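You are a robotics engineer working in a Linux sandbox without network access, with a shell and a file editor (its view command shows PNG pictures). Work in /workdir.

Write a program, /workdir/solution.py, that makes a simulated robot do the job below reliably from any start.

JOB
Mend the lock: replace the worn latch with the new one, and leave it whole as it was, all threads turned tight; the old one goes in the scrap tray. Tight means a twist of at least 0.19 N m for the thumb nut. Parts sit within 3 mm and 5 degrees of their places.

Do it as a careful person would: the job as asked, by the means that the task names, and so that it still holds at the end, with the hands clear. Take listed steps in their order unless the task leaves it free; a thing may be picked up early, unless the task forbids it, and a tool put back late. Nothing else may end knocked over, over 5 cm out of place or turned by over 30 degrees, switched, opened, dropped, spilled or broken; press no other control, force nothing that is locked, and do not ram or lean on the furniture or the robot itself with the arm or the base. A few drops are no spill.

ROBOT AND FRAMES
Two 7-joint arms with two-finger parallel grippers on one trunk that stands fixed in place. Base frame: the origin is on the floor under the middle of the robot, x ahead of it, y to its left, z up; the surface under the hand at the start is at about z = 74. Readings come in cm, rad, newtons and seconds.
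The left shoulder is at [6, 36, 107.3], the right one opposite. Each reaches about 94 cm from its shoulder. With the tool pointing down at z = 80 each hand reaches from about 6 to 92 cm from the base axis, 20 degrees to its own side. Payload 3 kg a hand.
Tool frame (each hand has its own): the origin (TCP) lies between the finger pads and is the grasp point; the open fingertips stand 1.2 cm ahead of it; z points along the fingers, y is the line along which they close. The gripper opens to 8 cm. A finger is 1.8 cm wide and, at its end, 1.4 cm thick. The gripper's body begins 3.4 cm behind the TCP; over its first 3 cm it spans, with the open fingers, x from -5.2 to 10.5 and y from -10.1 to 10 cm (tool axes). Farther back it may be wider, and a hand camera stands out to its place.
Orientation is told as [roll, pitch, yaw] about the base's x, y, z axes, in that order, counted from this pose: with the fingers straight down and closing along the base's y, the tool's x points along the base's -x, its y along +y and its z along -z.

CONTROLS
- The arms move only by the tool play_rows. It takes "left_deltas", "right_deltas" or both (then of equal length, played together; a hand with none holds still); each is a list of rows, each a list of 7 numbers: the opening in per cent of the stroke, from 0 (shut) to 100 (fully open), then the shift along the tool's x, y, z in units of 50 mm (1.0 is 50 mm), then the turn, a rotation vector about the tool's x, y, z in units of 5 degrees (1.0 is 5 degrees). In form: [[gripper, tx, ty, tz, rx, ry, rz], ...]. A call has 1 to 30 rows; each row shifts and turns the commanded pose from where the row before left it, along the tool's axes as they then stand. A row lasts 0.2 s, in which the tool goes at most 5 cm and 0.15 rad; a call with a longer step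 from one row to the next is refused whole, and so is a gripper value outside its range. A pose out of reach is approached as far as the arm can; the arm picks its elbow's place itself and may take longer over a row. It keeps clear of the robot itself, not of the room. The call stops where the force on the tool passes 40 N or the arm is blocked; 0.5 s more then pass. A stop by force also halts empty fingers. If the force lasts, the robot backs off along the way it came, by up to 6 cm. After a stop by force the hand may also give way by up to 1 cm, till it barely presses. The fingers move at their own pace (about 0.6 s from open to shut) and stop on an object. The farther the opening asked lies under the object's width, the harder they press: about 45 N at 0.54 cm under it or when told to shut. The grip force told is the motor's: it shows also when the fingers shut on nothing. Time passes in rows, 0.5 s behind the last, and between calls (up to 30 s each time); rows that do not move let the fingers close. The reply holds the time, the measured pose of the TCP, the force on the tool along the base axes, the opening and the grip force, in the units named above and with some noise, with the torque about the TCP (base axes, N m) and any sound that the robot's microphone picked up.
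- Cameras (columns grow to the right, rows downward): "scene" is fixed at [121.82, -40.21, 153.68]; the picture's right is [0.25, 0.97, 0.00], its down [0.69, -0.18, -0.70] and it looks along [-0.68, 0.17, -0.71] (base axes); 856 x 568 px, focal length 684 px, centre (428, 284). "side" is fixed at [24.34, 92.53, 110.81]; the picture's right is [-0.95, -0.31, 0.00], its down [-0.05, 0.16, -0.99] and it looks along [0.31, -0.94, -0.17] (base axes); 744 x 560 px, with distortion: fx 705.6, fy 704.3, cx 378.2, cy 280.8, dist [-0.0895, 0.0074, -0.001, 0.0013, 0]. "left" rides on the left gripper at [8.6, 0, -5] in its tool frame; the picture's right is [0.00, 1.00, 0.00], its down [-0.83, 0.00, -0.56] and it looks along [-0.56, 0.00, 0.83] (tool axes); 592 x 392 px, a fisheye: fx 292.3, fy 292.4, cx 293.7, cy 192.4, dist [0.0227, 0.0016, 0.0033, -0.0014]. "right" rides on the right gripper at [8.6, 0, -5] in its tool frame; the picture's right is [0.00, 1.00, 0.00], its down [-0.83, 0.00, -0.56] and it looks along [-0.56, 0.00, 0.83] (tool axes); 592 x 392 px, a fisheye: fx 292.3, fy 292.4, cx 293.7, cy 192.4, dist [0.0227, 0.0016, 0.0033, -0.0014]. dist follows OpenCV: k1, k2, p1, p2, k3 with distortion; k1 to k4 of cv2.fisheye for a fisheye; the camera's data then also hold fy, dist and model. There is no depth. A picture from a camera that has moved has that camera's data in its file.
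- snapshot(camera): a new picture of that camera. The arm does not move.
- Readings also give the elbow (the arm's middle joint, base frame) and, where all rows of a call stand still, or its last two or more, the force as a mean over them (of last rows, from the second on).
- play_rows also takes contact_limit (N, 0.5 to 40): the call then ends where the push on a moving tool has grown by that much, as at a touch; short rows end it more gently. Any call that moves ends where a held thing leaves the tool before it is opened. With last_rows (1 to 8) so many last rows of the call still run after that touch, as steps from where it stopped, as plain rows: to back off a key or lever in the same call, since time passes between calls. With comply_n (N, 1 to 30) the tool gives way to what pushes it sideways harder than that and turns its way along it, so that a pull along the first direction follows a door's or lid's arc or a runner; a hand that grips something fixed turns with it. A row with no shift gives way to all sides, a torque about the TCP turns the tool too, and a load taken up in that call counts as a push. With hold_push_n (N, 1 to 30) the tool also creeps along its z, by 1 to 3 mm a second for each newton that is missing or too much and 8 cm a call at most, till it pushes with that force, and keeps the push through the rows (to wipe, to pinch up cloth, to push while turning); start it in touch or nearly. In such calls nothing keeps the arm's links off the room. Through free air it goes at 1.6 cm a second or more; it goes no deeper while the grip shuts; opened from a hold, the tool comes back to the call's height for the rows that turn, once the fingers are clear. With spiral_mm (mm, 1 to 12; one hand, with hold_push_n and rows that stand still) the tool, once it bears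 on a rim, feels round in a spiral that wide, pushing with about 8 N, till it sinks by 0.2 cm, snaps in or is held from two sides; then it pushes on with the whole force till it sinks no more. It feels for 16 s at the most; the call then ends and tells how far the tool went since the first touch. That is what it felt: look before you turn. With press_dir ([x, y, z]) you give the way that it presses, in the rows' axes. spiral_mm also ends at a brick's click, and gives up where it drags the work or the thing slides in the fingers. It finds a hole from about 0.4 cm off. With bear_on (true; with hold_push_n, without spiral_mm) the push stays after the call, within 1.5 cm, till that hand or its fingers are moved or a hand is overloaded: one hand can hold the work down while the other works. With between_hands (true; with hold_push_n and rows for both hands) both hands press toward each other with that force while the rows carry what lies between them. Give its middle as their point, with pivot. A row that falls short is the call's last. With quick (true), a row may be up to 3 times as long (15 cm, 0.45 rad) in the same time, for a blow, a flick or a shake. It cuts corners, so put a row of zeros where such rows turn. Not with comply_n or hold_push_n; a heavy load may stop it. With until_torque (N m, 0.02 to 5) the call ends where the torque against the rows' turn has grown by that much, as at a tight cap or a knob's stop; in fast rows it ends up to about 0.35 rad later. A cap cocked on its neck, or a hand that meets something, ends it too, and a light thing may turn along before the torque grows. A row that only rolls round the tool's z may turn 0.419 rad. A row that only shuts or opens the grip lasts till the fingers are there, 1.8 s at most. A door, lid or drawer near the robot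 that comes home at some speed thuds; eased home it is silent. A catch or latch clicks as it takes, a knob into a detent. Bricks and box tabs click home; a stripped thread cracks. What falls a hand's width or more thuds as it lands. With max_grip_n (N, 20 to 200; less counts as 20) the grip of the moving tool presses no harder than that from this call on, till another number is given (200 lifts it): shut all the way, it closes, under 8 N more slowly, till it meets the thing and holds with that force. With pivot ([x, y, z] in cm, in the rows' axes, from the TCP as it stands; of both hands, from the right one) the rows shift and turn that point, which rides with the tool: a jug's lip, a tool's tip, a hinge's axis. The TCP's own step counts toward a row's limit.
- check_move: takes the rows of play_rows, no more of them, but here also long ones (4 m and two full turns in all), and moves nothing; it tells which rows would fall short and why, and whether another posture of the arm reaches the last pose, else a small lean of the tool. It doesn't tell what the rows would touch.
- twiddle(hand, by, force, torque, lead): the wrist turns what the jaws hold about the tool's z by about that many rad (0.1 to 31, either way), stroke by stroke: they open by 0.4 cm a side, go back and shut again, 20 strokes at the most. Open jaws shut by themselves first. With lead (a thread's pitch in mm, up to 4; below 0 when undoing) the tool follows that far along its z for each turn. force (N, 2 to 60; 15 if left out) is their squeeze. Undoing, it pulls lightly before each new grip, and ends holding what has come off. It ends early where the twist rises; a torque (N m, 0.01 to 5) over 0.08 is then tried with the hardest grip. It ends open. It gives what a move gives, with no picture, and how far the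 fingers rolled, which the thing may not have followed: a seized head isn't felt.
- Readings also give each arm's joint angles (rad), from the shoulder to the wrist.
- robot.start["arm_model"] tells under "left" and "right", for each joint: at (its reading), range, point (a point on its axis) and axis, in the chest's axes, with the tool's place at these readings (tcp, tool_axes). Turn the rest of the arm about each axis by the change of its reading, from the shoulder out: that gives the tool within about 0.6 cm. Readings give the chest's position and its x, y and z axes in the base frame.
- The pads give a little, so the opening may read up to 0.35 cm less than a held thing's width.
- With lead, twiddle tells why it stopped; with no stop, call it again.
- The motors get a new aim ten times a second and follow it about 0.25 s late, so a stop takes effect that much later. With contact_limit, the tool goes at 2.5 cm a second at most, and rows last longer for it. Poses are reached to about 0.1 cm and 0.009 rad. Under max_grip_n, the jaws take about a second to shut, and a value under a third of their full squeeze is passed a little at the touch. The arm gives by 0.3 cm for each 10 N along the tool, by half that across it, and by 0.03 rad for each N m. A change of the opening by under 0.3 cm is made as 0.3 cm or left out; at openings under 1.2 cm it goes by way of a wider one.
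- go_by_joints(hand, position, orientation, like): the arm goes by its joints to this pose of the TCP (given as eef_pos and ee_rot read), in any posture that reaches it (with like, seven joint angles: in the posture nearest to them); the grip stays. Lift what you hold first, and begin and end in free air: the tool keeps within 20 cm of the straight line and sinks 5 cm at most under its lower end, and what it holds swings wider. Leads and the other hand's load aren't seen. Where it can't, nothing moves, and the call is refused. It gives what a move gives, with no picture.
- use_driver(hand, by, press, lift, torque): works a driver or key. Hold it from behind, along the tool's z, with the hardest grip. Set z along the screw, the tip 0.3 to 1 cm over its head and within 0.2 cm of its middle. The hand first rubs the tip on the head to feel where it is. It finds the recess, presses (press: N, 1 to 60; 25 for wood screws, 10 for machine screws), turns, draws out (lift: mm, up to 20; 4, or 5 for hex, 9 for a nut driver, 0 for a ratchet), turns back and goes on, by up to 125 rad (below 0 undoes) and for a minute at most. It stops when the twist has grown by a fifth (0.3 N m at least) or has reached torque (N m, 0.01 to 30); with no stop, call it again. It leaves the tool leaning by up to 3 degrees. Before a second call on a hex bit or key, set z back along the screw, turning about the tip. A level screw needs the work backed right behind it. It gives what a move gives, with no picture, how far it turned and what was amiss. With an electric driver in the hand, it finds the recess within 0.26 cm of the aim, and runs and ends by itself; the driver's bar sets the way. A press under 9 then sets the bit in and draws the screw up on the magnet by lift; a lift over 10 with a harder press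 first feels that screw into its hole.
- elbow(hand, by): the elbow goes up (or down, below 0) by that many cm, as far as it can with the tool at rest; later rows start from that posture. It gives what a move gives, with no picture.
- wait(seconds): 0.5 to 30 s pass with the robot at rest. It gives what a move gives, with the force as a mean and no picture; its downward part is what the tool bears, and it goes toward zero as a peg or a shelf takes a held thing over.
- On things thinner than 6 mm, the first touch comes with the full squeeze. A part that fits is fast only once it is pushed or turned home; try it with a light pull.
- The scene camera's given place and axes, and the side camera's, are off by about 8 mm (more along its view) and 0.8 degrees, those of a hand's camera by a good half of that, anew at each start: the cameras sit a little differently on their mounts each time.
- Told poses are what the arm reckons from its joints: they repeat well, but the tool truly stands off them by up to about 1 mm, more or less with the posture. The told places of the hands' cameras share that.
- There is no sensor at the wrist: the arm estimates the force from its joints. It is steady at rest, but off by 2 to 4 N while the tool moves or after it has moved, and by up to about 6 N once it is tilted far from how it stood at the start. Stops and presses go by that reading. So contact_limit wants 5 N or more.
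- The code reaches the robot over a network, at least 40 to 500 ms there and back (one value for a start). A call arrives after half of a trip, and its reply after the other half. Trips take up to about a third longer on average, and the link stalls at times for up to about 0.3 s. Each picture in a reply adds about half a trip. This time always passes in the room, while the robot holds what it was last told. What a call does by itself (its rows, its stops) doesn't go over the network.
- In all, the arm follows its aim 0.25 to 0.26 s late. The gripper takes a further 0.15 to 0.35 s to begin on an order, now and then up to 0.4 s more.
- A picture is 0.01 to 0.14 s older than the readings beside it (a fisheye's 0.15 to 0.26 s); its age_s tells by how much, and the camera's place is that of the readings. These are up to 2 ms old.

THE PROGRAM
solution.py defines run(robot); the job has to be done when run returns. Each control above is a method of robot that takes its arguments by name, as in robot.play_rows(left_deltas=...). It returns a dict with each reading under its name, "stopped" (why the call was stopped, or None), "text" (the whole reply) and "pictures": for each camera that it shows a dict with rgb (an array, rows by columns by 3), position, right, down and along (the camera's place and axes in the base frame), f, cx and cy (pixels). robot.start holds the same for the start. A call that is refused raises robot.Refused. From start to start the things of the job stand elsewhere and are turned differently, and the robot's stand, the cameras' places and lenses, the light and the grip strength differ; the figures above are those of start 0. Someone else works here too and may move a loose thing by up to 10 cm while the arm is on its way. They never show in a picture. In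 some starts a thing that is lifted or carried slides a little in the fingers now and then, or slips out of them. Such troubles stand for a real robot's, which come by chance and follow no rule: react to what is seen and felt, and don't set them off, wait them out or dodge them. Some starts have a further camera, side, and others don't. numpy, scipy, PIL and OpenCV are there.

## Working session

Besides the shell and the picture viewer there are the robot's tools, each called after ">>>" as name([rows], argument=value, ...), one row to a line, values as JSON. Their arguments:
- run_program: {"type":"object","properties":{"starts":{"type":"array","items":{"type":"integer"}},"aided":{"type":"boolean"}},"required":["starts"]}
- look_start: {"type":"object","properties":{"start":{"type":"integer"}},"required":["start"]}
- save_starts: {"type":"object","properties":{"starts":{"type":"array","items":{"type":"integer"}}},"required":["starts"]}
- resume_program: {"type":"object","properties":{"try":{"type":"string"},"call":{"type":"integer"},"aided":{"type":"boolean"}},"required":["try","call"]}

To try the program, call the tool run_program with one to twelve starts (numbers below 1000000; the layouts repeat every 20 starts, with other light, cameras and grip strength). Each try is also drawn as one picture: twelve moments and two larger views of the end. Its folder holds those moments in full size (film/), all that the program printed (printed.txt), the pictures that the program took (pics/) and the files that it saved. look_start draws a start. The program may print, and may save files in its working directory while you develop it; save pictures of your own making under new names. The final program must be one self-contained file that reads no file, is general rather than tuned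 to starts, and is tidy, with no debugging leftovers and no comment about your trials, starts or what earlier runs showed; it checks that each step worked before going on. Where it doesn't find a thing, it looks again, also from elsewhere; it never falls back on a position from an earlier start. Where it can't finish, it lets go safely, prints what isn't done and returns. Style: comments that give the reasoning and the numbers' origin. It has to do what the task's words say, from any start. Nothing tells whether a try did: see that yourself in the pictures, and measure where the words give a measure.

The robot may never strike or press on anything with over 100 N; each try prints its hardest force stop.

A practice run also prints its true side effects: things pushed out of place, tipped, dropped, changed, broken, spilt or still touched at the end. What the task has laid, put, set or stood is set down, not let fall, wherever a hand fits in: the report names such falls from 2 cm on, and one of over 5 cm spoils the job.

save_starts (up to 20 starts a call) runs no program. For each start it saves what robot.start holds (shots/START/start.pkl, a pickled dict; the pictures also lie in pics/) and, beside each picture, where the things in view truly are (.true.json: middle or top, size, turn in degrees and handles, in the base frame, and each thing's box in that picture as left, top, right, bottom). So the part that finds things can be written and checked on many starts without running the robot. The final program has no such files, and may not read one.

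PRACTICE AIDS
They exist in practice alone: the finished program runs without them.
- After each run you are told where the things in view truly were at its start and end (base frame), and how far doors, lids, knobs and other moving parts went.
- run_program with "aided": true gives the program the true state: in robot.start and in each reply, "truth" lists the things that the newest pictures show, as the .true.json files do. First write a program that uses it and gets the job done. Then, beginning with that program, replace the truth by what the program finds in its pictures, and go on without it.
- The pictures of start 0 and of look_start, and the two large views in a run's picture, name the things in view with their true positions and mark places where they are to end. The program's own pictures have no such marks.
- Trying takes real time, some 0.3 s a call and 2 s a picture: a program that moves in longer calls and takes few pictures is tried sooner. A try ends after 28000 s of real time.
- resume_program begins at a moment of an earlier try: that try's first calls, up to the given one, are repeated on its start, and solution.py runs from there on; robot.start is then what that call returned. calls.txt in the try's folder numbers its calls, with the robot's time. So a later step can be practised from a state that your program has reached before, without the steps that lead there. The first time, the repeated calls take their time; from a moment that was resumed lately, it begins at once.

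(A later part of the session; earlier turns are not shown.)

View /workdir/v/a.png

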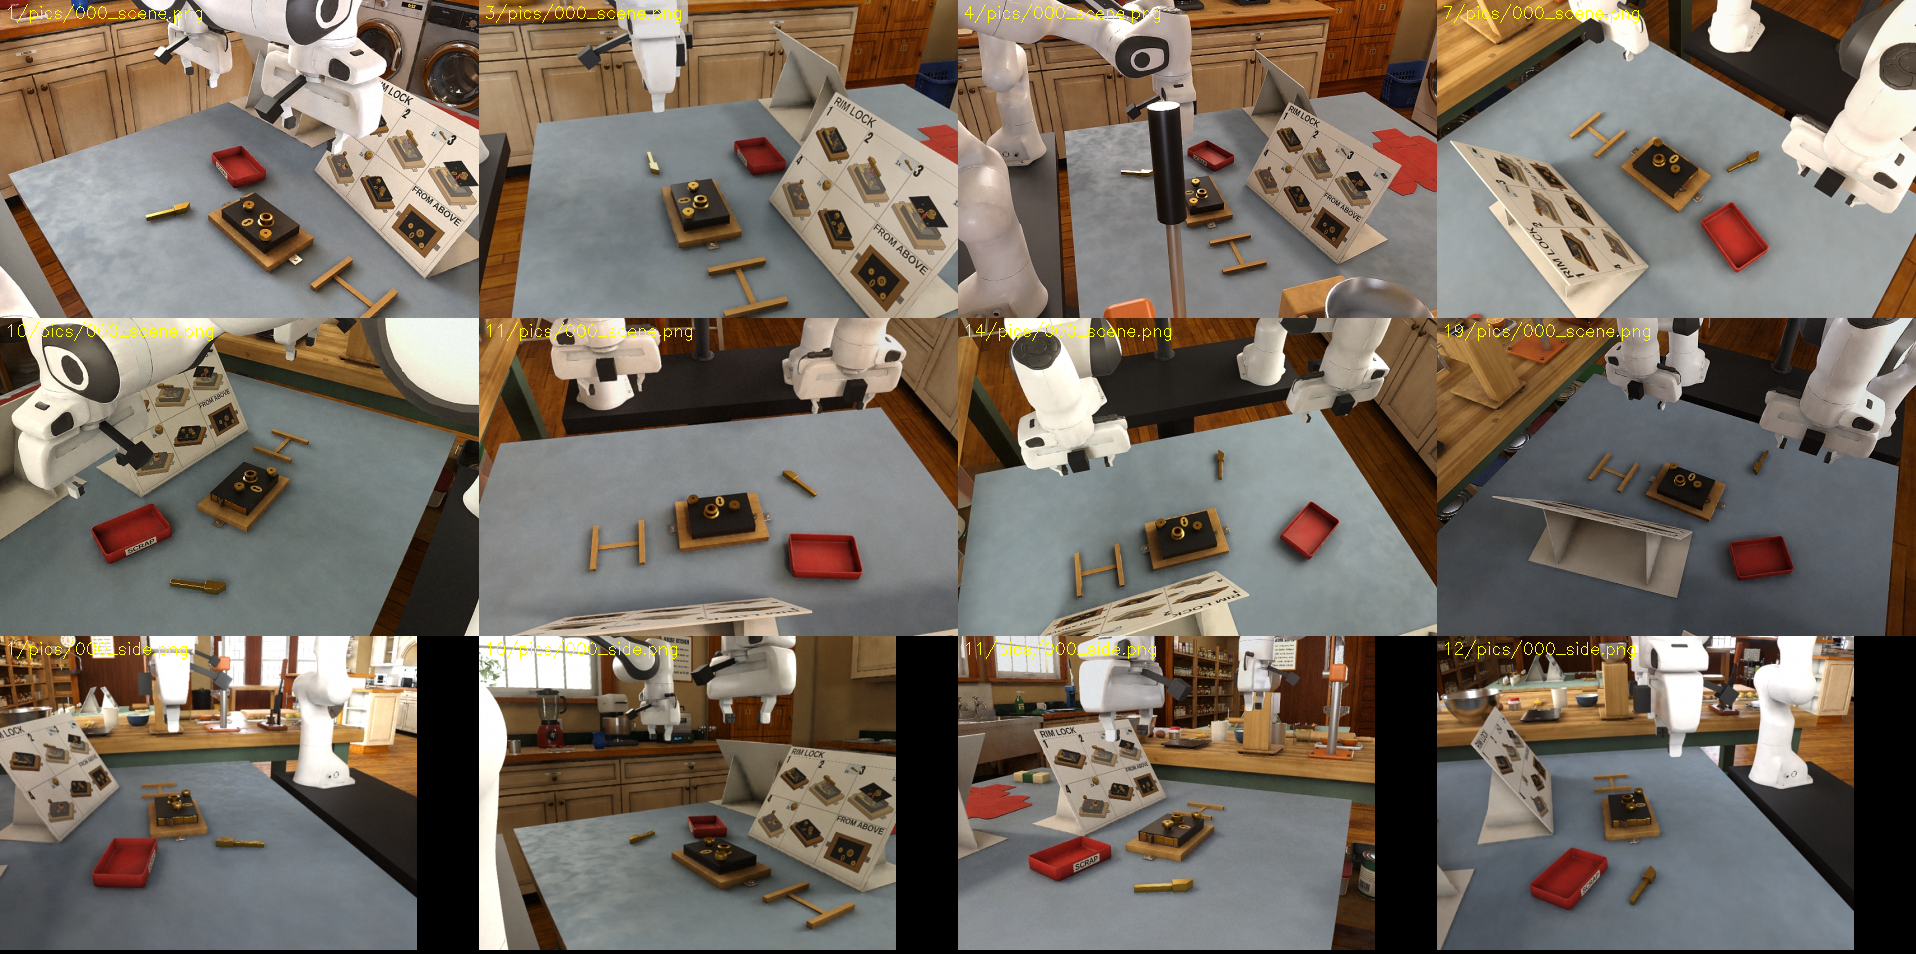

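```bash
mkdir -p /workdir/src && cd /workdir && cat > src/collect.py <<'EOF'
import numpy as np, pickle
from scipy.spatial.transform import Rotation
DOWN=np.diag([-1.,1,-1])
def pose(p=(0,0,0),R=np.eye(3)):
    T=np.eye(4);T[:3,:3]=R;T[:3,3]=p;return T
def wrap(a): return (a+np.pi)%(2*np.pi)-np.pi
def tool(p,yaw,lean=(0,0)):
    return pose(p,(Rotation.from_rotvec([*lean,0])*Rotation.from_rotvec([0,0,yaw])).as_matrix()@DOWN)
def attitude(T):
    x,y,z,w=Rotation.from_matrix(T[:3,:3]@DOWN).as_quat()
    yaw=2*np.arctan2(z,w)
    return wrap(yaw),(Rotation.from_matrix(T[:3,:3]@DOWN)*Rotation.from_rotvec([0,0,-yaw])).as_rotvec()[:2]
class Hand:
    def __init__(s,robot,side,shared):
        s.robot=robot;s.side=side;s.sh=shared;s.sign=1 if side=='right' else -1;s.shoulder=np.array([6,-36*s.sign,107.3]);s.opening=100;s.n=0
    def read(s,k): return s.sh['now'][s.side+'_'+k]
    @property
    def T(s): return pose(s.read('eef_pos'),Rotation.from_euler('xyz',s.read('ee_rot')).as_matrix()@DOWN)
    def az(s,T): d=T[:3,3]-s.shoulder;return np.arctan2(d[1],d[0])
    def wrist(s,T): return -.785+wrap(s.sign*(s.az(T)-attitude(T)[0])+.785)
    def coords(s,T): return np.r_[T[:3,3],s.az(T)-s.sign*s.wrist(T),attitude(T)[1]]
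    def rows(s,A,B,step=4.5):
        a,b=s.coords(A),s.coords(B);d=b-a
        roll=np.linalg.norm(d[:3])<1e-6
        n=max(1,int(np.ceil(max(np.linalg.norm(d[:3])/step,np.linalg.norm(d[3:])/(.4 if roll else .14)))))
        P=[tool(c[:3],c[3],c[4:]) for c in np.linspace(a,b,n+1)];out=[]
        for U,V in zip(P,P[1:]):
            D=np.linalg.inv(U)@V;out.append([s.opening,*(D[:3,3]/5).tolist(),*(np.degrees(Rotation.from_matrix(D[:3,:3]).as_rotvec())/5).tolist()])
        return out
    def play(s,rows,**k):
        for i in range(0,len(rows),30):
            s.sh['now']=s.robot.play_rows(**{s.side+'_deltas':rows[i:i+30]},**k)
            if s.sh['now']['stopped']:print('STOP',s.sh['now']['stopped']);break
    def go(s,*W,still=0):
        W=[s.T,*W];rows=[r for A,B in zip(W,W[1:]) for r in s.rows(A,B)]
        s.play(rows+[[s.opening,0,0,0,0,0,0]]*still)
        print(s.side,s.sh['now']['time_s'],np.round(s.T[:3,3]-W[-1][:3,3],2),'j7 est %.2f'%s.wrist(s.T),s.read('joint angles'),s.read('elbow'))
    def look(s,name,*W):
        s.go(*W,still=2)
        r=s.robot.snapshot(camera=s.side);r['state']={k:v for k,v in s.sh['now'].items() if k!='pictures'}
        pickle.dump(r,open(s.side[0]+'_'+name+'.pkl','wb'))
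        for t in r.get('truth',[]): s.sh['truth'][t['name']]=t
    def within(s,p,r=75):
        d=np.array(p[:2])-s.shoulder[:2];n=np.linalg.norm(d)
        return np.r_[s.shoulder[:2]+d*min(1,r/n),p[2]]
    def yaw(s,p,j7): return s.az(pose(p))-s.sign*j7
def run(robot):
    sh={'now':robot.start,'truth':{t['name']:t for t in robot.start['truth']}}
    R,L=Hand(robot,'right',sh),Hand(robot,'left',sh);T=sh['truth']
    print(robot.check_move(right_deltas=[[100,-12,0,0,0,0,0]]))
    R.go(tool((40,-50,106),0))
    L.look('o1',tool((40,18,106),0));L.look('o2',tool((64,18,106),0))
    c=np.array(T['lock cover']['centre'])
    for i,j in enumerate((1.5,0,-1.5,-3)):
        p=L.within([c[0]-2,c[1],92]);L.look(f'c{i}',tool(p,L.yaw(p,j)))
    L.go(tool((50,10,95),L.yaw((50,10,95),-1)))
    t=T.get('lock scrap') or T['scrap tray'];t=t.get('centre') or t['top'];p=L.within([t[0]-6,t[1],92]);L.look('tray',tool(p,L.yaw(p,0)))
    L.go(tool((40,50,106),0))
    R.look('o1',tool((40,-18,106),0));R.look('o2',tool((64,-18,106),0))
    for i,j in enumerate((1.5,0,-1.5,-3)):
        p=[c[0]-1,c[1],88.5];R.look(f'c{i}',tool(p,R.yaw(p,j)))
    n=T['new latch'];p=R.within([*n['centre'][:2],86]);R.look('n0',tool(p,R.yaw(p,-1)))
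    p=R.within([*n['centre'][:2],81]);y=np.radians(n['yaw']+180);W=tool(p,y)
    if not -3.4<R.wrist(W)<1.85:W=tool(p,y+np.pi)
    R.look('n1',W)
    R.go(tool([p[0],p[1],88],R.yaw(p,0)))
    R.look('rest',tool([*T['cover rest']['centre'][:2],88],0))
    pickle.dump(T,open('truth.pkl','wb'))
EOF
cp src/collect.py solution.py
```

```text
(no output)
```

>>> run_program(starts=[0,1,3,4,6,7,10,11,13,14,18,19], aided=true)

```text
start 0: the program ran to its end; ended at 66 s after 37 calls; force stops 0; side effects: none; picture: runs/013_start0/film.png
truly, at the start (base frame, cm): new latch middle [52.2, -5.3, 74.8], turned 44.0 degrees; lock cover middle [64.0, -21.0, 79.0], turned -90.0 degrees; thumb nut middle [63.6, -17.6, 79.2], turned -90.0 degrees; thumb nut middle [60.2, -27.0, 79.2], turned -90.0 degrees; worn latch middle [66.2, -17.8, 77.0], turned -90.0 degrees; lock scrap top [86.0, -8.7, 74.4], turned -100.0 degrees; cover rest middle [67.0, -45.5, 74.6], turned -90.0 degrees; leaflet middle [88.0, -41.2, 87.3], turned -95.0 degrees
truly, at the end (base frame, cm): new latch middle [52.2, -5.3, 74.8], turned 44.0 degrees; lock cover middle [64.0, -21.0, 79.0], turned -90.0 degrees; thumb nut middle [63.6, -17.6, 79.2], turned -90.0 degrees; thumb nut middle [60.2, -27.0, 79.2], turned -90.0 degrees; worn latch middle [66.2, -17.8, 77.0], turned -90.0 degrees; lock scrap top [86.0, -8.7, 74.4], turned -100.0 degrees; cover rest middle [67.0, -45.5, 74.6], turned -90.0 degrees; leaflet middle [88.0, -41.2, 87.3], turned -95.0 degrees; scrap tray middle [86.0, -8.7, 75.5], turned -100.0 degrees
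t_top_z': [74.0, 75.2]}, {'name': 'leaflet', 'centre': [88.0, -41.2, 87.3], 'size': [42.0, 19.3, 26.5], 'yaw': -95.0, 'tilt': 0, 'foot_top_z': [74.0, 100.5]}], 'pictures': {}}
right 1.6 [-0.05  0.03  0.01] j7 est -0.39 [-0.19, -0.562, -0.19, 2.639, -0.112, 1.058, -0.298] [-4.11, -35.6, 138.41]
left 3.3 [-0.05  0.03 -0.02] j7 est 0.49 [0.466, -0.492, 0.021, 2.594, 0.01, 1.04, 0.478] [-0.9, 39.3, 139.01]
left 5.7 [ 0.03 -0.03  0.02] j7 est 0.30 [0.365, 0.188, -0.068, 1.854, 0.014, 1.101, 0.293] [19.3, 31.51, 136.8]
left 8.8 [ 0.01 -0.01 -0.07] j7 est 1.50 [0.82, 0.798, -0.037, 1.265, 0.026, 1.075, 1.489] [25.59, 15.39, 123.52]
left 12.2 [-0.03 -0.05  0.07] j7 est -0.00 [0.644, 0.812, 0.22, 1.255, -0.178, 1.094, 0.084] [27.71, 17.49, 123.18]
left 15.7 [-0.01  0.01 -0.02] j7 est -1.50 [0.483, 0.857, 0.463, 1.248, -0.382, 1.124, -1.323] [29.7, 19.4, 122.38]
left 19.1 [ 0.05 -0.01 -0.06] j7 est -3.00 [0.353, 0.929, 0.684, 1.23, -0.579, 1.176, -2.738] [31.49, 20.99, 121.1]
left 23.4 [0.02 0.13 0.02] j7 est -1.00 [0.045, 0.07, 0.485, 2.335, -0.045, 0.744, -0.97] [15.3, 31.69, 138.32]
left 26.1 [-0.05 -0.09  0.  ] j7 est -0.00 [0.374, 0.815, 0.251, 1.257, -0.209, 1.094, 0.098] [31.81, 23.68, 123.09]
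left 29.7 [-0.1  -0.04 -0.05] j7 est -0.39 [-0.234, -0.559, -0.152, 2.641, -0.084, 1.056, -0.319] [-3.81, 34.92, 138.4]
right 32.4 [-0.05 -0.09 -0.01] j7 est 0.49 [0.14, -0.52, 0.326, 2.592, 0.183, 1.054, 0.333] [-3.2, -34.59, 138.59]
right 34.8 [ 0.1   0.01 -0.03] j7 est 0.30 [0.03, 0.197, 0.29, 1.852, -0.063, 1.101, 0.342] [19.88, -33.2, 136.7]
right 37.9 [-0.03  0.03  0.04] j7 est 1.50 [0.157, 0.379, 0.103, 2.077, -0.065, 0.686, 1.546] [24.88, -32.08, 133.6]
right 41.4 [-0.11  0.02  0.07] j7 est 0.00 [-0.105, 0.403, 0.37, 2.07, -0.222, 0.707, 0.148] [25.7, -35.11, 133.31]
right 44.8 [ 0.04 -0.03 -0.1 ] j7 est -1.50 [-0.337, 0.463, 0.607, 2.059, -0.387, 0.733, -1.241] [26.58, -38.2, 132.5]
right 48.3 [0.06 0.04 0.05] j7 est -3.00 [-0.579, 0.576, 0.874, 2.04, -0.616, 0.806, -2.594] [27.61, -42.6, 130.9]
right 52.0 [-0.07 -0.1   0.08] j7 est -1.00 [-0.035, 0.428, 0.607, 2.192, -0.405, 0.637, -0.723] [25.39, -31.92, 133.32]
right 56.6 [ 0.05  0.02 -0.08] j7 est -3.32 [-0.319, 0.735, 0.883, 2.128, -0.913, 0.719, -2.726] [31.81, -37.79, 127.2]
right 62.3 [0.05 0.07 0.2 ] j7 est 0.01 [0.12, 0.342, 0.463, 2.199, -0.246, 0.649, 0.178] [23.01, -30.21, 134.62]
right 65.3 [ 0.24  0.   -0.09] j7 est -0.16 [-0.333, 0.473, 0.188, 1.948, -0.124, 0.735, -0.079] [26.9, -41.62, 131.7]

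start 1: the program ran to its end; ended at 68 s after 37 calls; force stops 0; side effects: none; picture: runs/013_start1/film.png
truly, at the start (base frame, cm): new latch middle [45.8, 7.0, 74.8], turned 163.0 degrees; lock cover middle [59.0, -11.0, 79.0], turned -90.0 degrees; thumb nut middle [58.6, -7.6, 79.2], turned -90.0 degrees; thumb nut middle [55.2, -17.0, 79.2], turned -90.0 degrees; worn latch middle [61.2, -7.8, 77.0], turned -90.0 degrees; lock scrap top [70.8, 11.3, 74.4], turned -102.0 degrees; scrap tray middle [70.8, 11.3, 75.5], turned -102.0 degrees; cover rest middle [62.0, -35.5, 74.6], turned -90.0 degrees; leaflet middle [90.9, -25.2, 87.3], turned -106.0 degrees
truly, at the end (base frame, cm): new latch middle [45.8, 7.0, 74.8], turned 163.0 degrees; lock cover middle [59.0, -11.0, 79.0], turned -90.0 degrees; thumb nut middle [58.6, -7.6, 79.2], turned -90.0 degrees; thumb nut middle [55.2, -17.0, 79.2], turned -90.0 degrees; worn latch middle [61.2, -7.8, 77.0], turned -90.0 degrees; lock scrap top [70.8, 11.3, 74.4], turned -102.0 degrees; cover rest middle [62.0, -35.5, 74.6], turned -90.0 degrees; leaflet middle [90.9, -25.2, 87.3], turned -106.0 degrees
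foot_top_z': [74.0, 75.2]}, {'name': 'leaflet', 'centre': [90.9, -25.2, 87.3], 'size': [42.0, 19.3, 26.5], 'yaw': -106.0, 'tilt': 0, 'foot_top_z': [74.0, 100.5]}], 'pictures': {}}
right 3.1 [ 0.13  0.03 -0.02] j7 est -0.39 [-0.136, -0.56, -0.237, 2.634, -0.141, 1.061, -0.269] [-4.2, -36.61, 138.31]
left 5.2 [ 0.01  0.02 -0.01] j7 est 0.49 [0.356, -0.494, 0.122, 2.594, 0.068, 1.04, 0.431] [-1.58, 37.81, 139.02]
left 7.8 [0.03 0.   0.05] j7 est 0.30 [0.255, 0.187, 0.049, 1.855, -0.01, 1.1, 0.307] [19.37, 32.1, 136.79]
left 10.8 [-0.06  0.01 -0.08] j7 est 1.50 [0.674, 0.604, 0.086, 1.6, -0.063, 0.942, 1.534] [24.9, 20.01, 128.61]
left 14.5 [ 0.   -0.05  0.09] j7 est 0.00 [0.468, 0.632, 0.337, 1.59, -0.243, 0.965, 0.141] [26.99, 22.28, 128.21]
left 18.2 [ 0.01 -0.02 -0.05] j7 est -1.50 [0.269, 0.693, 0.588, 1.587, -0.436, 0.993, -1.257] [29.3, 24.8, 127.21]
left 22.0 [ 0.04  0.02 -0.05] j7 est -3.00 [0.101, 0.796, 0.822, 1.567, -0.637, 1.065, -2.653] [31.68, 27.3, 125.39]
left 26.2 [ 0.   -0.03  0.  ] j7 est -1.00 [-0.113, 0.079, 0.648, 2.334, -0.065, 0.747, -0.953] [15.57, 32.1, 138.31]
left 29.1 [-0.05  0.    0.02] j7 est -0.00 [0.058, 0.468, 0.372, 1.866, -0.22, 0.843, 0.138] [26.88, 31.81, 131.99]
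left 32.4 [-0.11 -0.14  0.21] j7 est -0.38 [-0.41, -0.559, 0.019, 2.639, 0.014, 1.059, -0.396] [-2.89, 32.01, 138.49]
right 35.1 [-0.07  0.02 -0.15] j7 est 0.49 [0.19, -0.51, 0.283, 2.594, 0.154, 1.049, 0.356] [-2.82, -35.32, 138.8]
right 38.5 [ 0.01 -0.11  0.03] j7 est 0.30 [0.08, 0.188, 0.234, 1.859, -0.056, 1.096, 0.34] [19.62, -32.99, 136.8]
right 41.6 [-0.14  0.04  0.03] j7 est 1.50 [0.3, 0.351, 0.15, 2.124, -0.082, 0.675, 1.553] [23.31, -29.31, 134.2]
right 45.2 [-0.01 -0.06  0.  ] j7 est 0.00 [0.075, 0.375, 0.375, 2.115, -0.206, 0.688, 0.141] [24.5, -31.58, 133.9]
right 48.8 [0.05 0.03 0.03] j7 est -1.50 [-0.183, 0.438, 0.642, 2.105, -0.396, 0.719, -1.227] [25.9, -34.71, 133.09]
right 52.5 [ 0.01 -0.03  0.02] j7 est -3.01 [-0.422, 0.545, 0.894, 2.094, -0.614, 0.777, -2.595] [27.58, -38.7, 131.63]
right 56.4 [-0.02  0.13  0.04] j7 est -1.00 [0.236, 0.508, 0.595, 2.07, -0.443, 0.689, -0.702] [25.7, -26.5, 131.61]
right 61.1 [ 0.   -0.07  0.07] j7 est 1.12 [0.642, 0.534, 0.175, 2.075, -0.164, 0.545, 1.227] [23.6, -20.98, 130.4]
right 63.7 [-0.01  0.01  0.03] j7 est 0.01 [0.415, 0.415, 0.417, 2.079, -0.262, 0.698, 0.183] [22.71, -25.01, 133.21]
right 67.2 [ 0.   -0.04  0.06] j7 est 0.01 [-0.08, 0.319, 0.089, 2.187, -0.044, 0.637, 0.035] [23.69, -36.7, 134.68]

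start 3: the program ran to its end; ended at 73 s after 37 calls; force stops 0; side effects: none; picture: runs/013_start3/film.png
truly, at the start (base frame, cm): new latch middle [56.9, 18.5, 74.8], turned 91.0 degrees; lock cover middle [64.0, -6.0, 79.0], turned -90.0 degrees; thumb nut middle [63.6, -2.6, 79.2], turned -90.0 degrees; thumb nut middle [60.2, -12.0, 79.2], turned -90.0 degrees; worn latch middle [66.2, -2.8, 77.0], turned -90.0 degrees; lock scrap top [86.4, 13.3, 74.4], turned -88.0 degrees; scrap tray middle [86.4, 13.3, 75.5], turned -88.0 degrees; cover rest middle [67.0, -30.5, 74.6], turned -90.0 degrees
truly, at the end (base frame, cm): new latch middle [56.9, 18.5, 74.8], turned 91.0 degrees; lock cover middle [64.0, -6.0, 79.0], turned -90.0 degrees; thumb nut middle [63.6, -2.6, 79.2], turned -90.0 degrees; thumb nut middle [60.2, -12.0, 79.2], turned -90.0 degrees; worn latch middle [66.2, -2.8, 77.0], turned -90.0 degrees; lock scrap top [86.4, 13.3, 74.4], turned -88.0 degrees; cover rest middle [67.0, -30.5, 74.6], turned -90.0 degrees; leaflet middle [93.5, -25.7, 87.3], turned -84.0 degrees
': 0, 'foot_top_z': [74.0, 77.0]}, {'name': 'cover rest', 'centre': [67.0, -30.5, 74.6], 'size': [12.0, 12.0, 1.2], 'yaw': -90.0, 'tilt': 0, 'foot_top_z': [74.0, 75.2]}], 'pictures': {}}
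right 3.5 [0.12 0.08 0.03] j7 est -0.39 [-0.054, -0.572, -0.314, 2.63, -0.192, 1.07, -0.227] [-4.7, -38.02, 138.11]
left 5.9 [ 0.   -0.01 -0.04] j7 est 0.49 [0.267, -0.499, 0.209, 2.592, 0.113, 1.045, 0.391] [-2.2, 36.5, 138.91]
left 9.0 [0.   0.   0.06] j7 est 0.31 [0.162, 0.187, 0.148, 1.857, -0.031, 1.1, 0.326] [19.49, 32.59, 136.8]
left 12.4 [-0.04 -0.02  0.04] j7 est 1.50 [0.548, 0.621, 0.117, 1.571, -0.089, 0.951, 1.548] [26.9, 22.11, 128.2]
left 16.4 [-0.06 -0.01  0.07] j7 est -0.00 [0.346, 0.654, 0.367, 1.56, -0.264, 0.977, 0.147] [28.78, 24.6, 127.69]
left 20.5 [-0.02  0.05 -0.06] j7 est -1.50 [0.161, 0.721, 0.607, 1.55, -0.457, 1.018, -1.244] [30.89, 27.21, 126.6]
left 24.6 [-0.04  0.03  0.07] j7 est -3.00 [-0.01, 0.833, 0.859, 1.531, -0.679, 1.1, -2.639] [33.08, 29.98, 124.59]
left 29.3 [ 0.05  0.03 -0.14] j7 est -1.00 [-0.215, 0.087, 0.747, 2.335, -0.086, 0.742, -0.941] [15.79, 32.39, 138.2]
left 32.4 [-0.05 -0.03 -0.03] j7 est -0.00 [0.059, 0.833, 0.349, 1.251, -0.286, 1.108, 0.134] [34.41, 31.5, 122.81]
left 36.2 [-0.03 -0.01 -0.13] j7 est -0.39 [-0.487, -0.555, 0.087, 2.644, 0.065, 1.047, -0.443] [-2.19, 30.9, 138.49]
right 39.9 [-0.16 -0.09  0.03] j7 est 0.49 [0.265, -0.508, 0.209, 2.597, 0.117, 1.047, 0.389] [-2.49, -36.49, 138.8]
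right 42.9 [ 0.08 -0.01  0.  ] j7 est 0.30 [0.159, 0.192, 0.152, 1.854, -0.033, 1.1, 0.323] [19.69, -32.49, 136.79]
right 46.4 [-0.02  0.02  0.02] j7 est 1.50 [0.428, 0.517, 0.063, 1.845, -0.047, 0.784, 1.527] [26.48, -26.09, 130.71]
right 50.5 [-0.06  0.05  0.02] j7 est 0.01 [0.197, 0.538, 0.314, 1.847, -0.229, 0.789, 0.152] [28.0, -29.01, 130.4]
right 54.7 [ 0.04 -0.09  0.01] j7 est -1.50 [-0.035, 0.6, 0.571, 1.833, -0.424, 0.833, -1.241] [29.71, -32.4, 129.5]
right 58.8 [ 0.03  0.02 -0.03] j7 est -3.00 [-0.234, 0.71, 0.815, 1.81, -0.644, 0.913, -2.613] [31.6, -35.9, 127.57]
right 63.1 [0.01 0.1  0.04] j7 est -1.00 [0.496, 0.93, 0.469, 1.286, -0.442, 1.026, -0.785] [30.41, -18.6, 120.28]
right 65.4 [ 0.05 -0.05 -0.04] j7 est -0.77 [0.532, 1.0, 0.408, 1.278, -0.421, 0.944, -0.571] [30.8, -17.6, 118.0]
right 68.1 [ 0.03 -0.01  0.07] j7 est 0.00 [0.607, 0.859, 0.3, 1.299, -0.265, 1.023, 0.133] [28.48, -17.4, 122.0]
right 71.8 [ 0.21  0.03 -0.07] j7 est 0.08 [0.003, 0.454, 0.091, 1.972, -0.059, 0.719, 0.122] [27.2, -35.21, 132.11]

start 4: the program ran to its end; ended at 71 s after 37 calls; force stops 0; side effects: none; picture: runs/013_start4/film.png
truly, at the start (base frame, cm): new latch middle [42.8, 9.9, 74.8], turned 157.0 degrees; lock cover middle [59.0, -11.0, 79.0], turned -90.0 degrees; thumb nut middle [58.6, -7.6, 79.2], turned -90.0 degrees; thumb nut middle [55.2, -17.0, 79.2], turned -90.0 degrees; worn latch middle [61.2, -7.8, 77.0], turned -90.0 degrees; lock scrap top [70.0, 12.3, 74.4], turned -65.0 degrees; scrap tray middle [70.0, 12.3, 75.5], turned -65.0 degrees; cover rest middle [62.0, -35.5, 74.6], turned -90.0 degrees
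truly, at the end (base frame, cm): new latch middle [42.8, 9.9, 74.8], turned 157.0 degrees; lock cover middle [59.0, -11.0, 79.0], turned -90.0 degrees; thumb nut middle [58.6, -7.6, 79.2], turned -90.0 degrees; thumb nut middle [55.2, -17.0, 79.2], turned -90.0 degrees; worn latch middle [61.2, -7.8, 77.0], turned -90.0 degrees; lock scrap top [70.0, 12.3, 74.4], turned -65.0 degrees; cover rest middle [62.0, -35.5, 74.6], turned -90.0 degrees; leaflet middle [90.3, -24.2, 87.3], turned -77.0 degrees
top_z': [74.0, 77.0]}, {'name': 'cover rest', 'centre': [62.0, -35.5, 74.6], 'size': [12.0, 12.0, 1.2], 'yaw': -90.0, 'tilt': 0, 'foot_top_z': [74.0, 75.2]}], 'pictures': {}}
right 3.0 [ 0.11  0.07 -0.01] j7 est -0.39 [-0.127, -0.565, -0.246, 2.637, -0.15, 1.059, -0.264] [-4.31, -36.69, 138.29]
left 5.2 [-0.02  0.03 -0.07] j7 est 0.49 [0.271, -0.503, 0.204, 2.595, 0.113, 1.04, 0.393] [-2.28, 36.61, 138.89]
left 8.1 [ 0.02 -0.03  0.05] j7 est 0.30 [0.166, 0.187, 0.145, 1.857, -0.03, 1.096, 0.321] [19.52, 32.51, 136.82]
left 11.3 [-0.1   0.02 -0.19] j7 est 1.50 [0.614, 0.611, 0.157, 1.595, -0.112, 0.953, 1.562] [25.51, 20.61, 128.5]
left 15.1 [0.02 0.05 0.07] j7 est -0.00 [0.412, 0.641, 0.405, 1.593, -0.291, 0.967, 0.166] [27.6, 23.01, 128.08]
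left 18.9 [ 0.02  0.05 -0.01] j7 est -1.50 [0.222, 0.71, 0.648, 1.59, -0.485, 1.0, -1.227] [29.89, 25.51, 127.01]
left 22.7 [ 0.02  0.02 -0.06] j7 est -3.00 [0.063, 0.836, 0.888, 1.555, -0.7, 1.103, -2.625] [32.5, 27.9, 124.61]
left 27.1 [0.02 0.05 0.03] j7 est -1.00 [-0.248, 0.084, 0.782, 2.339, -0.094, 0.738, -0.929] [15.59, 32.39, 138.28]
left 30.1 [-0.02 -0.04 -0.17] j7 est -0.01 [-0.068, 0.469, 0.496, 1.899, -0.29, 0.852, 0.18] [27.02, 33.49, 132.2]
left 33.5 [-0.18 -0.12 -0.14] j7 est -0.39 [-0.517, -0.559, 0.117, 2.646, 0.077, 1.052, -0.452] [-2.1, 30.3, 138.4]
right 36.5 [-0.03  0.   -0.01] j7 est 0.49 [0.197, -0.511, 0.274, 2.594, 0.152, 1.047, 0.361] [-2.78, -35.48, 138.72]
right 40.0 [-0.06  0.01 -0.1 ] j7 est 0.30 [0.091, 0.192, 0.225, 1.857, -0.047, 1.1, 0.333] [19.71, -32.88, 136.82]
right 43.2 [-0.04 -0.08 -0.01] j7 est 1.50 [0.309, 0.353, 0.14, 2.122, -0.075, 0.675, 1.55] [23.3, -29.3, 134.07]
right 47.0 [-0.01  0.03 -0.02] j7 est 0.00 [0.087, 0.375, 0.365, 2.119, -0.208, 0.679, 0.145] [24.38, -31.42, 133.91]
right 50.7 [-0.01 -0.01 -0.03] j7 est -1.50 [-0.171, 0.433, 0.628, 2.107, -0.389, 0.717, -1.239] [25.9, -34.51, 133.19]
right 54.6 [-0.02 -0.02  0.02] j7 est -3.00 [-0.408, 0.541, 0.881, 2.089, -0.595, 0.782, -2.602] [27.6, -38.42, 131.7]
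right 58.6 [ 0.01 -0.04 -0.07] j7 est -1.01 [0.304, 0.517, 0.6, 2.059, -0.459, 0.698, -0.698] [25.21, -25.07, 131.39]
right 63.6 [-0.02  0.    0.02] j7 est 1.30 [0.763, 0.536, 0.127, 2.068, -0.119, 0.543, 1.377] [22.01, -19.2, 130.3]
right 67.0 [-0.03 -0.01  0.02] j7 est 0.00 [0.475, 0.422, 0.428, 2.073, -0.272, 0.695, 0.183] [22.11, -23.9, 132.98]
right 70.4 [-0.09 -0.01  0.05] j7 est 0.01 [-0.061, 0.318, 0.07, 2.187, -0.038, 0.639, 0.035] [23.7, -36.49, 134.69]

start 6: the program ran to its end; ended at 61 s after 37 calls; force stops 0; side effects: none; picture: runs/013_start6/film.png
truly, at the start (base frame, cm): new latch middle [47.8, -4.6, 74.8], turned -69.0 degrees; lock cover middle [64.0, -11.0, 79.0], turned -90.0 degrees; thumb nut middle [63.6, -7.6, 79.2], turned -90.0 degrees; thumb nut middle [60.2, -17.0, 79.2], turned -90.0 degrees; worn latch middle [66.2, -7.8, 77.0], turned -90.0 degrees; lock scrap top [65.2, 17.0, 74.4], turned 0.0 degrees; cover rest middle [67.0, -35.5, 74.6], turned -90.0 degrees; scrap tray middle [65.2, 17.0, 75.5], turned 0.0 degrees; leaflet middle [95.9, -19.9, 87.3], turned -91.0 degrees
truly, at the end (base frame, cm): new latch middle [47.8, -4.6, 74.8], turned -69.0 degrees; lock cover middle [64.0, -11.0, 79.0], turned -90.0 degrees; thumb nut middle [63.6, -7.6, 79.2], turned -90.0 degrees; thumb nut middle [60.2, -17.0, 79.2], turned -90.0 degrees; worn latch middle [66.2, -7.8, 77.0], turned -90.0 degrees; lock scrap top [65.2, 17.0, 74.4], turned 0.0 degrees; cover rest middle [67.0, -35.5, 74.6], turned -90.0 degrees; leaflet middle [95.9, -19.9, 87.3], turned -91.0 degrees
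op_z': [74.0, 77.0]}, {'name': 'leaflet', 'centre': [95.9, -19.9, 87.3], 'size': [42.0, 19.3, 26.5], 'yaw': -91.0, 'tilt': 0, 'foot_top_z': [74.0, 100.5]}], 'pictures': {}}
right 2.2 [-0.01  0.02  0.02] j7 est -0.39 [-0.15, -0.565, -0.229, 2.637, -0.136, 1.061, -0.279] [-4.31, -36.29, 138.3]
left 4.4 [-0.01  0.03 -0.06] j7 est 0.48 [0.318, -0.496, 0.161, 2.594, 0.087, 1.042, 0.412] [-1.89, 37.2, 139.0]
left 6.9 [0.02 0.03 0.09] j7 est 0.30 [0.213, 0.187, 0.093, 1.854, -0.019, 1.101, 0.312] [19.52, 32.33, 136.79]
left 9.7 [ 0.16  0.01 -0.03] j7 est 1.50 [0.637, 0.735, 0.082, 1.375, -0.066, 1.037, 1.538] [27.46, 19.21, 125.2]
left 13.2 [ 0.03 -0.04 -0.01] j7 est -0.00 [0.454, 0.756, 0.33, 1.382, -0.262, 1.044, 0.134] [29.41, 21.6, 125.0]
left 16.6 [ 0.   -0.01  0.  ] j7 est -1.50 [0.288, 0.813, 0.569, 1.372, -0.457, 1.086, -1.269] [31.3, 23.9, 124.01]
left 20.1 [ 0.   -0.01  0.03] j7 est -3.00 [0.155, 0.899, 0.785, 1.356, -0.653, 1.15, -2.686] [33.09, 25.82, 122.4]
left 24.1 [0.03 0.02 0.04] j7 est -0.99 [-0.152, 0.082, 0.686, 2.33, -0.075, 0.752, -0.941] [15.61, 32.19, 138.29]
left 27.0 [ 0.06 -0.06 -0.04] j7 est -0.01 [-0.086, 0.284, 0.436, 2.15, -0.18, 0.742, 0.119] [22.3, 33.89, 135.52]
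left 30.6 [ 0.07  0.02 -0.11] j7 est -0.39 [-0.466, -0.546, 0.072, 2.639, 0.045, 1.049, -0.424] [-2.12, 31.3, 138.61]
right 33.2 [-0.07 -0.03 -0.08] j7 est 0.49 [0.178, -0.511, 0.293, 2.592, 0.162, 1.051, 0.353] [-2.88, -35.21, 138.7]
right 35.7 [0.06 0.02 0.08] j7 est 0.30 [0.068, 0.194, 0.248, 1.852, -0.052, 1.101, 0.335] [19.79, -32.99, 136.8]
right 38.5 [0.   0.04 0.  ] j7 est 1.50 [0.3, 0.463, 0.119, 1.939, -0.08, 0.744, 1.552] [26.21, -28.71, 131.91]
right 42.0 [-0.01  0.05 -0.02] j7 est 0.00 [0.072, 0.49, 0.361, 1.937, -0.246, 0.754, 0.164] [27.41, -31.61, 131.58]
right 45.4 [ 0.03  0.06 -0.04] j7 est -1.50 [-0.182, 0.567, 0.639, 1.916, -0.457, 0.81, -1.211] [29.1, -35.21, 130.39]
right 48.9 [ 0.02 -0.09  0.01] j7 est -3.00 [-0.403, 0.693, 0.897, 1.901, -0.695, 0.892, -2.567] [30.69, -39.61, 128.29]
right 52.7 [-0.01  0.04  0.03] j7 est -1.00 [-0.054, 0.363, 0.67, 2.306, -0.408, 0.585, -0.709] [23.5, -31.79, 134.5]
right 54.6 [ 0.01  0.01 -0.03] j7 est -1.29 [-0.019, 0.504, 0.609, 2.274, -0.588, 0.522, -0.887] [27.29, -31.71, 131.7]
right 57.4 [-0.04 -0.01 -0.05] j7 est 0.00 [0.134, 0.267, 0.497, 2.321, -0.237, 0.593, 0.171] [20.71, -29.99, 135.9]
right 60.3 [ 0.07  0.01 -0.02] j7 est 0.00 [-0.216, 0.454, 0.234, 1.984, -0.157, 0.723, 0.106] [26.99, -38.68, 132.19]

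start 7: the program ran to its end; ended at 63 s after 37 calls; force stops 0; side effects: none; picture: runs/013_start7/film.png
truly, at the start (base frame, cm): new latch middle [47.1, -1.2, 74.8], turned -21.0 degrees; lock cover middle [64.0, -16.0, 79.0], turned -90.0 degrees; thumb nut middle [63.6, -12.6, 79.2], turned -90.0 degrees; thumb nut middle [60.2, -22.0, 79.2], turned -90.0 degrees; worn latch middle [66.2, -12.8, 77.0], turned -90.0 degrees; lock scrap top [67.1, 9.5, 74.4], turned -107.0 degrees; scrap tray middle [67.1, 9.5, 75.5], turned -107.0 degrees; cover rest middle [67.0, -40.5, 74.6], turned -90.0 degrees; leaflet middle [94.3, -23.5, 87.3], turned -94.0 degrees
truly, at the end (base frame, cm): new latch middle [47.1, -1.2, 74.8], turned -21.0 degrees; lock cover middle [64.0, -16.0, 79.0], turned -90.0 degrees; thumb nut middle [63.6, -12.6, 79.2], turned -90.0 degrees; thumb nut middle [60.2, -22.0, 79.2], turned -90.0 degrees; worn latch middle [66.2, -12.8, 77.0], turned -90.0 degrees; lock scrap top [67.1, 9.5, 74.4], turned -107.0 degrees; cover rest middle [67.0, -40.5, 74.6], turned -90.0 degrees; leaflet middle [94.3, -23.5, 87.3], turned -94.0 degrees
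t_top_z': [74.0, 75.2]}, {'name': 'leaflet', 'centre': [94.3, -23.5, 87.3], 'size': [42.0, 19.3, 26.5], 'yaw': -94.0, 'tilt': 0, 'foot_top_z': [74.0, 100.5]}], 'pictures': {}}
right 2.0 [-0.02  0.05 -0.05] j7 est -0.39 [-0.169, -0.564, -0.209, 2.641, -0.124, 1.058, -0.286] [-4.18, -36.0, 138.3]
left 4.0 [-0.03  0.06  0.01] j7 est 0.49 [0.298, -0.499, 0.178, 2.594, 0.098, 1.044, 0.405] [-2.08, 36.99, 138.91]
left 6.7 [ 0.02 -0.08  0.  ] j7 est 0.30 [0.194, 0.19, 0.115, 1.854, -0.024, 1.1, 0.318] [19.59, 32.39, 136.79]
left 9.6 [ 0.02 -0.03  0.04] j7 est 1.50 [0.674, 0.801, 0.11, 1.262, -0.089, 1.082, 1.541] [27.61, 17.59, 123.41]
left 13.1 [ 0.04 -0.01  0.03] j7 est -0.00 [0.511, 0.831, 0.349, 1.253, -0.286, 1.103, 0.134] [29.51, 19.6, 122.88]
left 16.6 [ 0.02 -0.06  0.04] j7 est -1.50 [0.375, 0.892, 0.572, 1.23, -0.48, 1.157, -1.279] [31.3, 21.22, 121.68]
left 20.0 [-0.01  0.07 -0.03] j7 est -3.00 [0.236, 0.972, 0.806, 1.239, -0.695, 1.199, -2.693] [33.1, 23.38, 120.4]
left 24.2 [-0.01 -0.06  0.14] j7 est -0.99 [-0.148, 0.08, 0.684, 2.328, -0.077, 0.756, -0.939] [15.6, 32.2, 138.29]
left 26.9 [-0.05  0.01 -0.03] j7 est -0.00 [0.0, 0.417, 0.475, 1.967, -0.255, 0.82, 0.164] [25.49, 32.22, 133.17]
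left 30.0 [-0.01 -0.09 -0.13] j7 est -0.39 [-0.459, -0.555, 0.063, 2.648, 0.049, 1.044, -0.429] [-2.39, 31.28, 138.51]
right 32.7 [ 0.03  0.   -0.01] j7 est 0.49 [0.159, -0.513, 0.309, 2.588, 0.173, 1.052, 0.344] [-2.89, -34.9, 138.7]
right 35.2 [-0.01 -0.02  0.09] j7 est 0.30 [0.051, 0.192, 0.269, 1.855, -0.056, 1.103, 0.339] [19.7, -33.1, 136.8]
right 38.4 [-0.05  0.    0.04] j7 est 1.50 [0.225, 0.414, 0.115, 2.021, -0.063, 0.705, 1.541] [25.49, -30.6, 132.9]
right 41.9 [-0.01  0.    0.05] j7 est -0.00 [0.007, 0.44, 0.344, 2.009, -0.229, 0.731, 0.154] [26.51, -33.11, 132.6]
right 45.3 [-0.04  0.01  0.05] j7 est -1.50 [-0.262, 0.506, 0.625, 2.0, -0.414, 0.764, -1.223] [27.7, -36.8, 131.71]
right 48.8 [-0.01  0.03  0.08] j7 est -3.00 [-0.492, 0.627, 0.887, 1.983, -0.66, 0.841, -2.578] [29.12, -41.09, 129.79]
right 52.5 [0.06 0.03 0.04] j7 est -1.00 [0.019, 0.405, 0.663, 2.246, -0.426, 0.616, -0.703] [24.3, -30.6, 133.79]
right 55.4 [-0.06  0.04  0.05] j7 est -2.08 [-0.089, 0.6, 0.747, 2.206, -0.75, 0.604, -1.562] [29.31, -32.41, 129.89]
right 59.3 [ 0.04 -0.06 -0.05] j7 est 0.00 [0.182, 0.312, 0.51, 2.258, -0.257, 0.625, 0.183] [21.6, -28.98, 135.1]
right 62.3 [ 0.17  0.05 -0.1 ] j7 est -0.08 [-0.265, 0.459, 0.201, 1.972, -0.133, 0.73, 0.01] [26.88, -40.01, 132.01]

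start 10: the program ran to its end; ended at 70 s after 37 calls; force stops 0; side effects: none; picture: runs/013_start10/film.png
truly, at the start (base frame, cm): new latch middle [52.1, 22.6, 74.8], turned 23.0 degrees; lock cover middle [59.0, -6.0, 79.0], turned -90.0 degrees; thumb nut middle [58.6, -2.6, 79.2], turned -90.0 degrees; thumb nut middle [55.2, -12.0, 79.2], turned -90.0 degrees; worn latch middle [61.2, -2.8, 77.0], turned -90.0 degrees; lock scrap top [72.7, 19.4, 74.4], turned -113.0 degrees; scrap tray middle [72.7, 19.4, 75.5], turned -113.0 degrees; cover rest middle [62.0, -30.5, 74.6], turned -90.0 degrees; leaflet middle [87.2, -13.7, 87.3], turned -97.0 degrees
truly, at the end (base frame, cm): new latch middle [52.1, 22.6, 74.8], turned 23.0 degrees; lock cover middle [59.0, -6.0, 79.0], turned -90.0 degrees; thumb nut middle [58.6, -2.6, 79.2], turned -90.0 degrees; thumb nut middle [55.2, -12.0, 79.2], turned -90.0 degrees; worn latch middle [61.2, -2.8, 77.0], turned -90.0 degrees; lock scrap top [72.7, 19.4, 74.4], turned -113.0 degrees; cover rest middle [62.0, -30.5, 74.6], turned -90.0 degrees; leaflet middle [87.2, -13.7, 87.3], turned -97.0 degrees
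lt': 0, 'foot_top_z': [74.0, 75.2]}, {'name': 'leaflet', 'centre': [87.2, -13.7, 87.3], 'size': [42.0, 19.3, 26.5], 'yaw': -97.0, 'tilt': 0, 'foot_top_z': [74.0, 100.5]}], 'pictures': {}}
right 2.5 [ 0.02  0.01 -0.04] j7 est -0.39 [-0.08, -0.572, -0.293, 2.637, -0.176, 1.065, -0.244] [-4.7, -37.49, 138.08]
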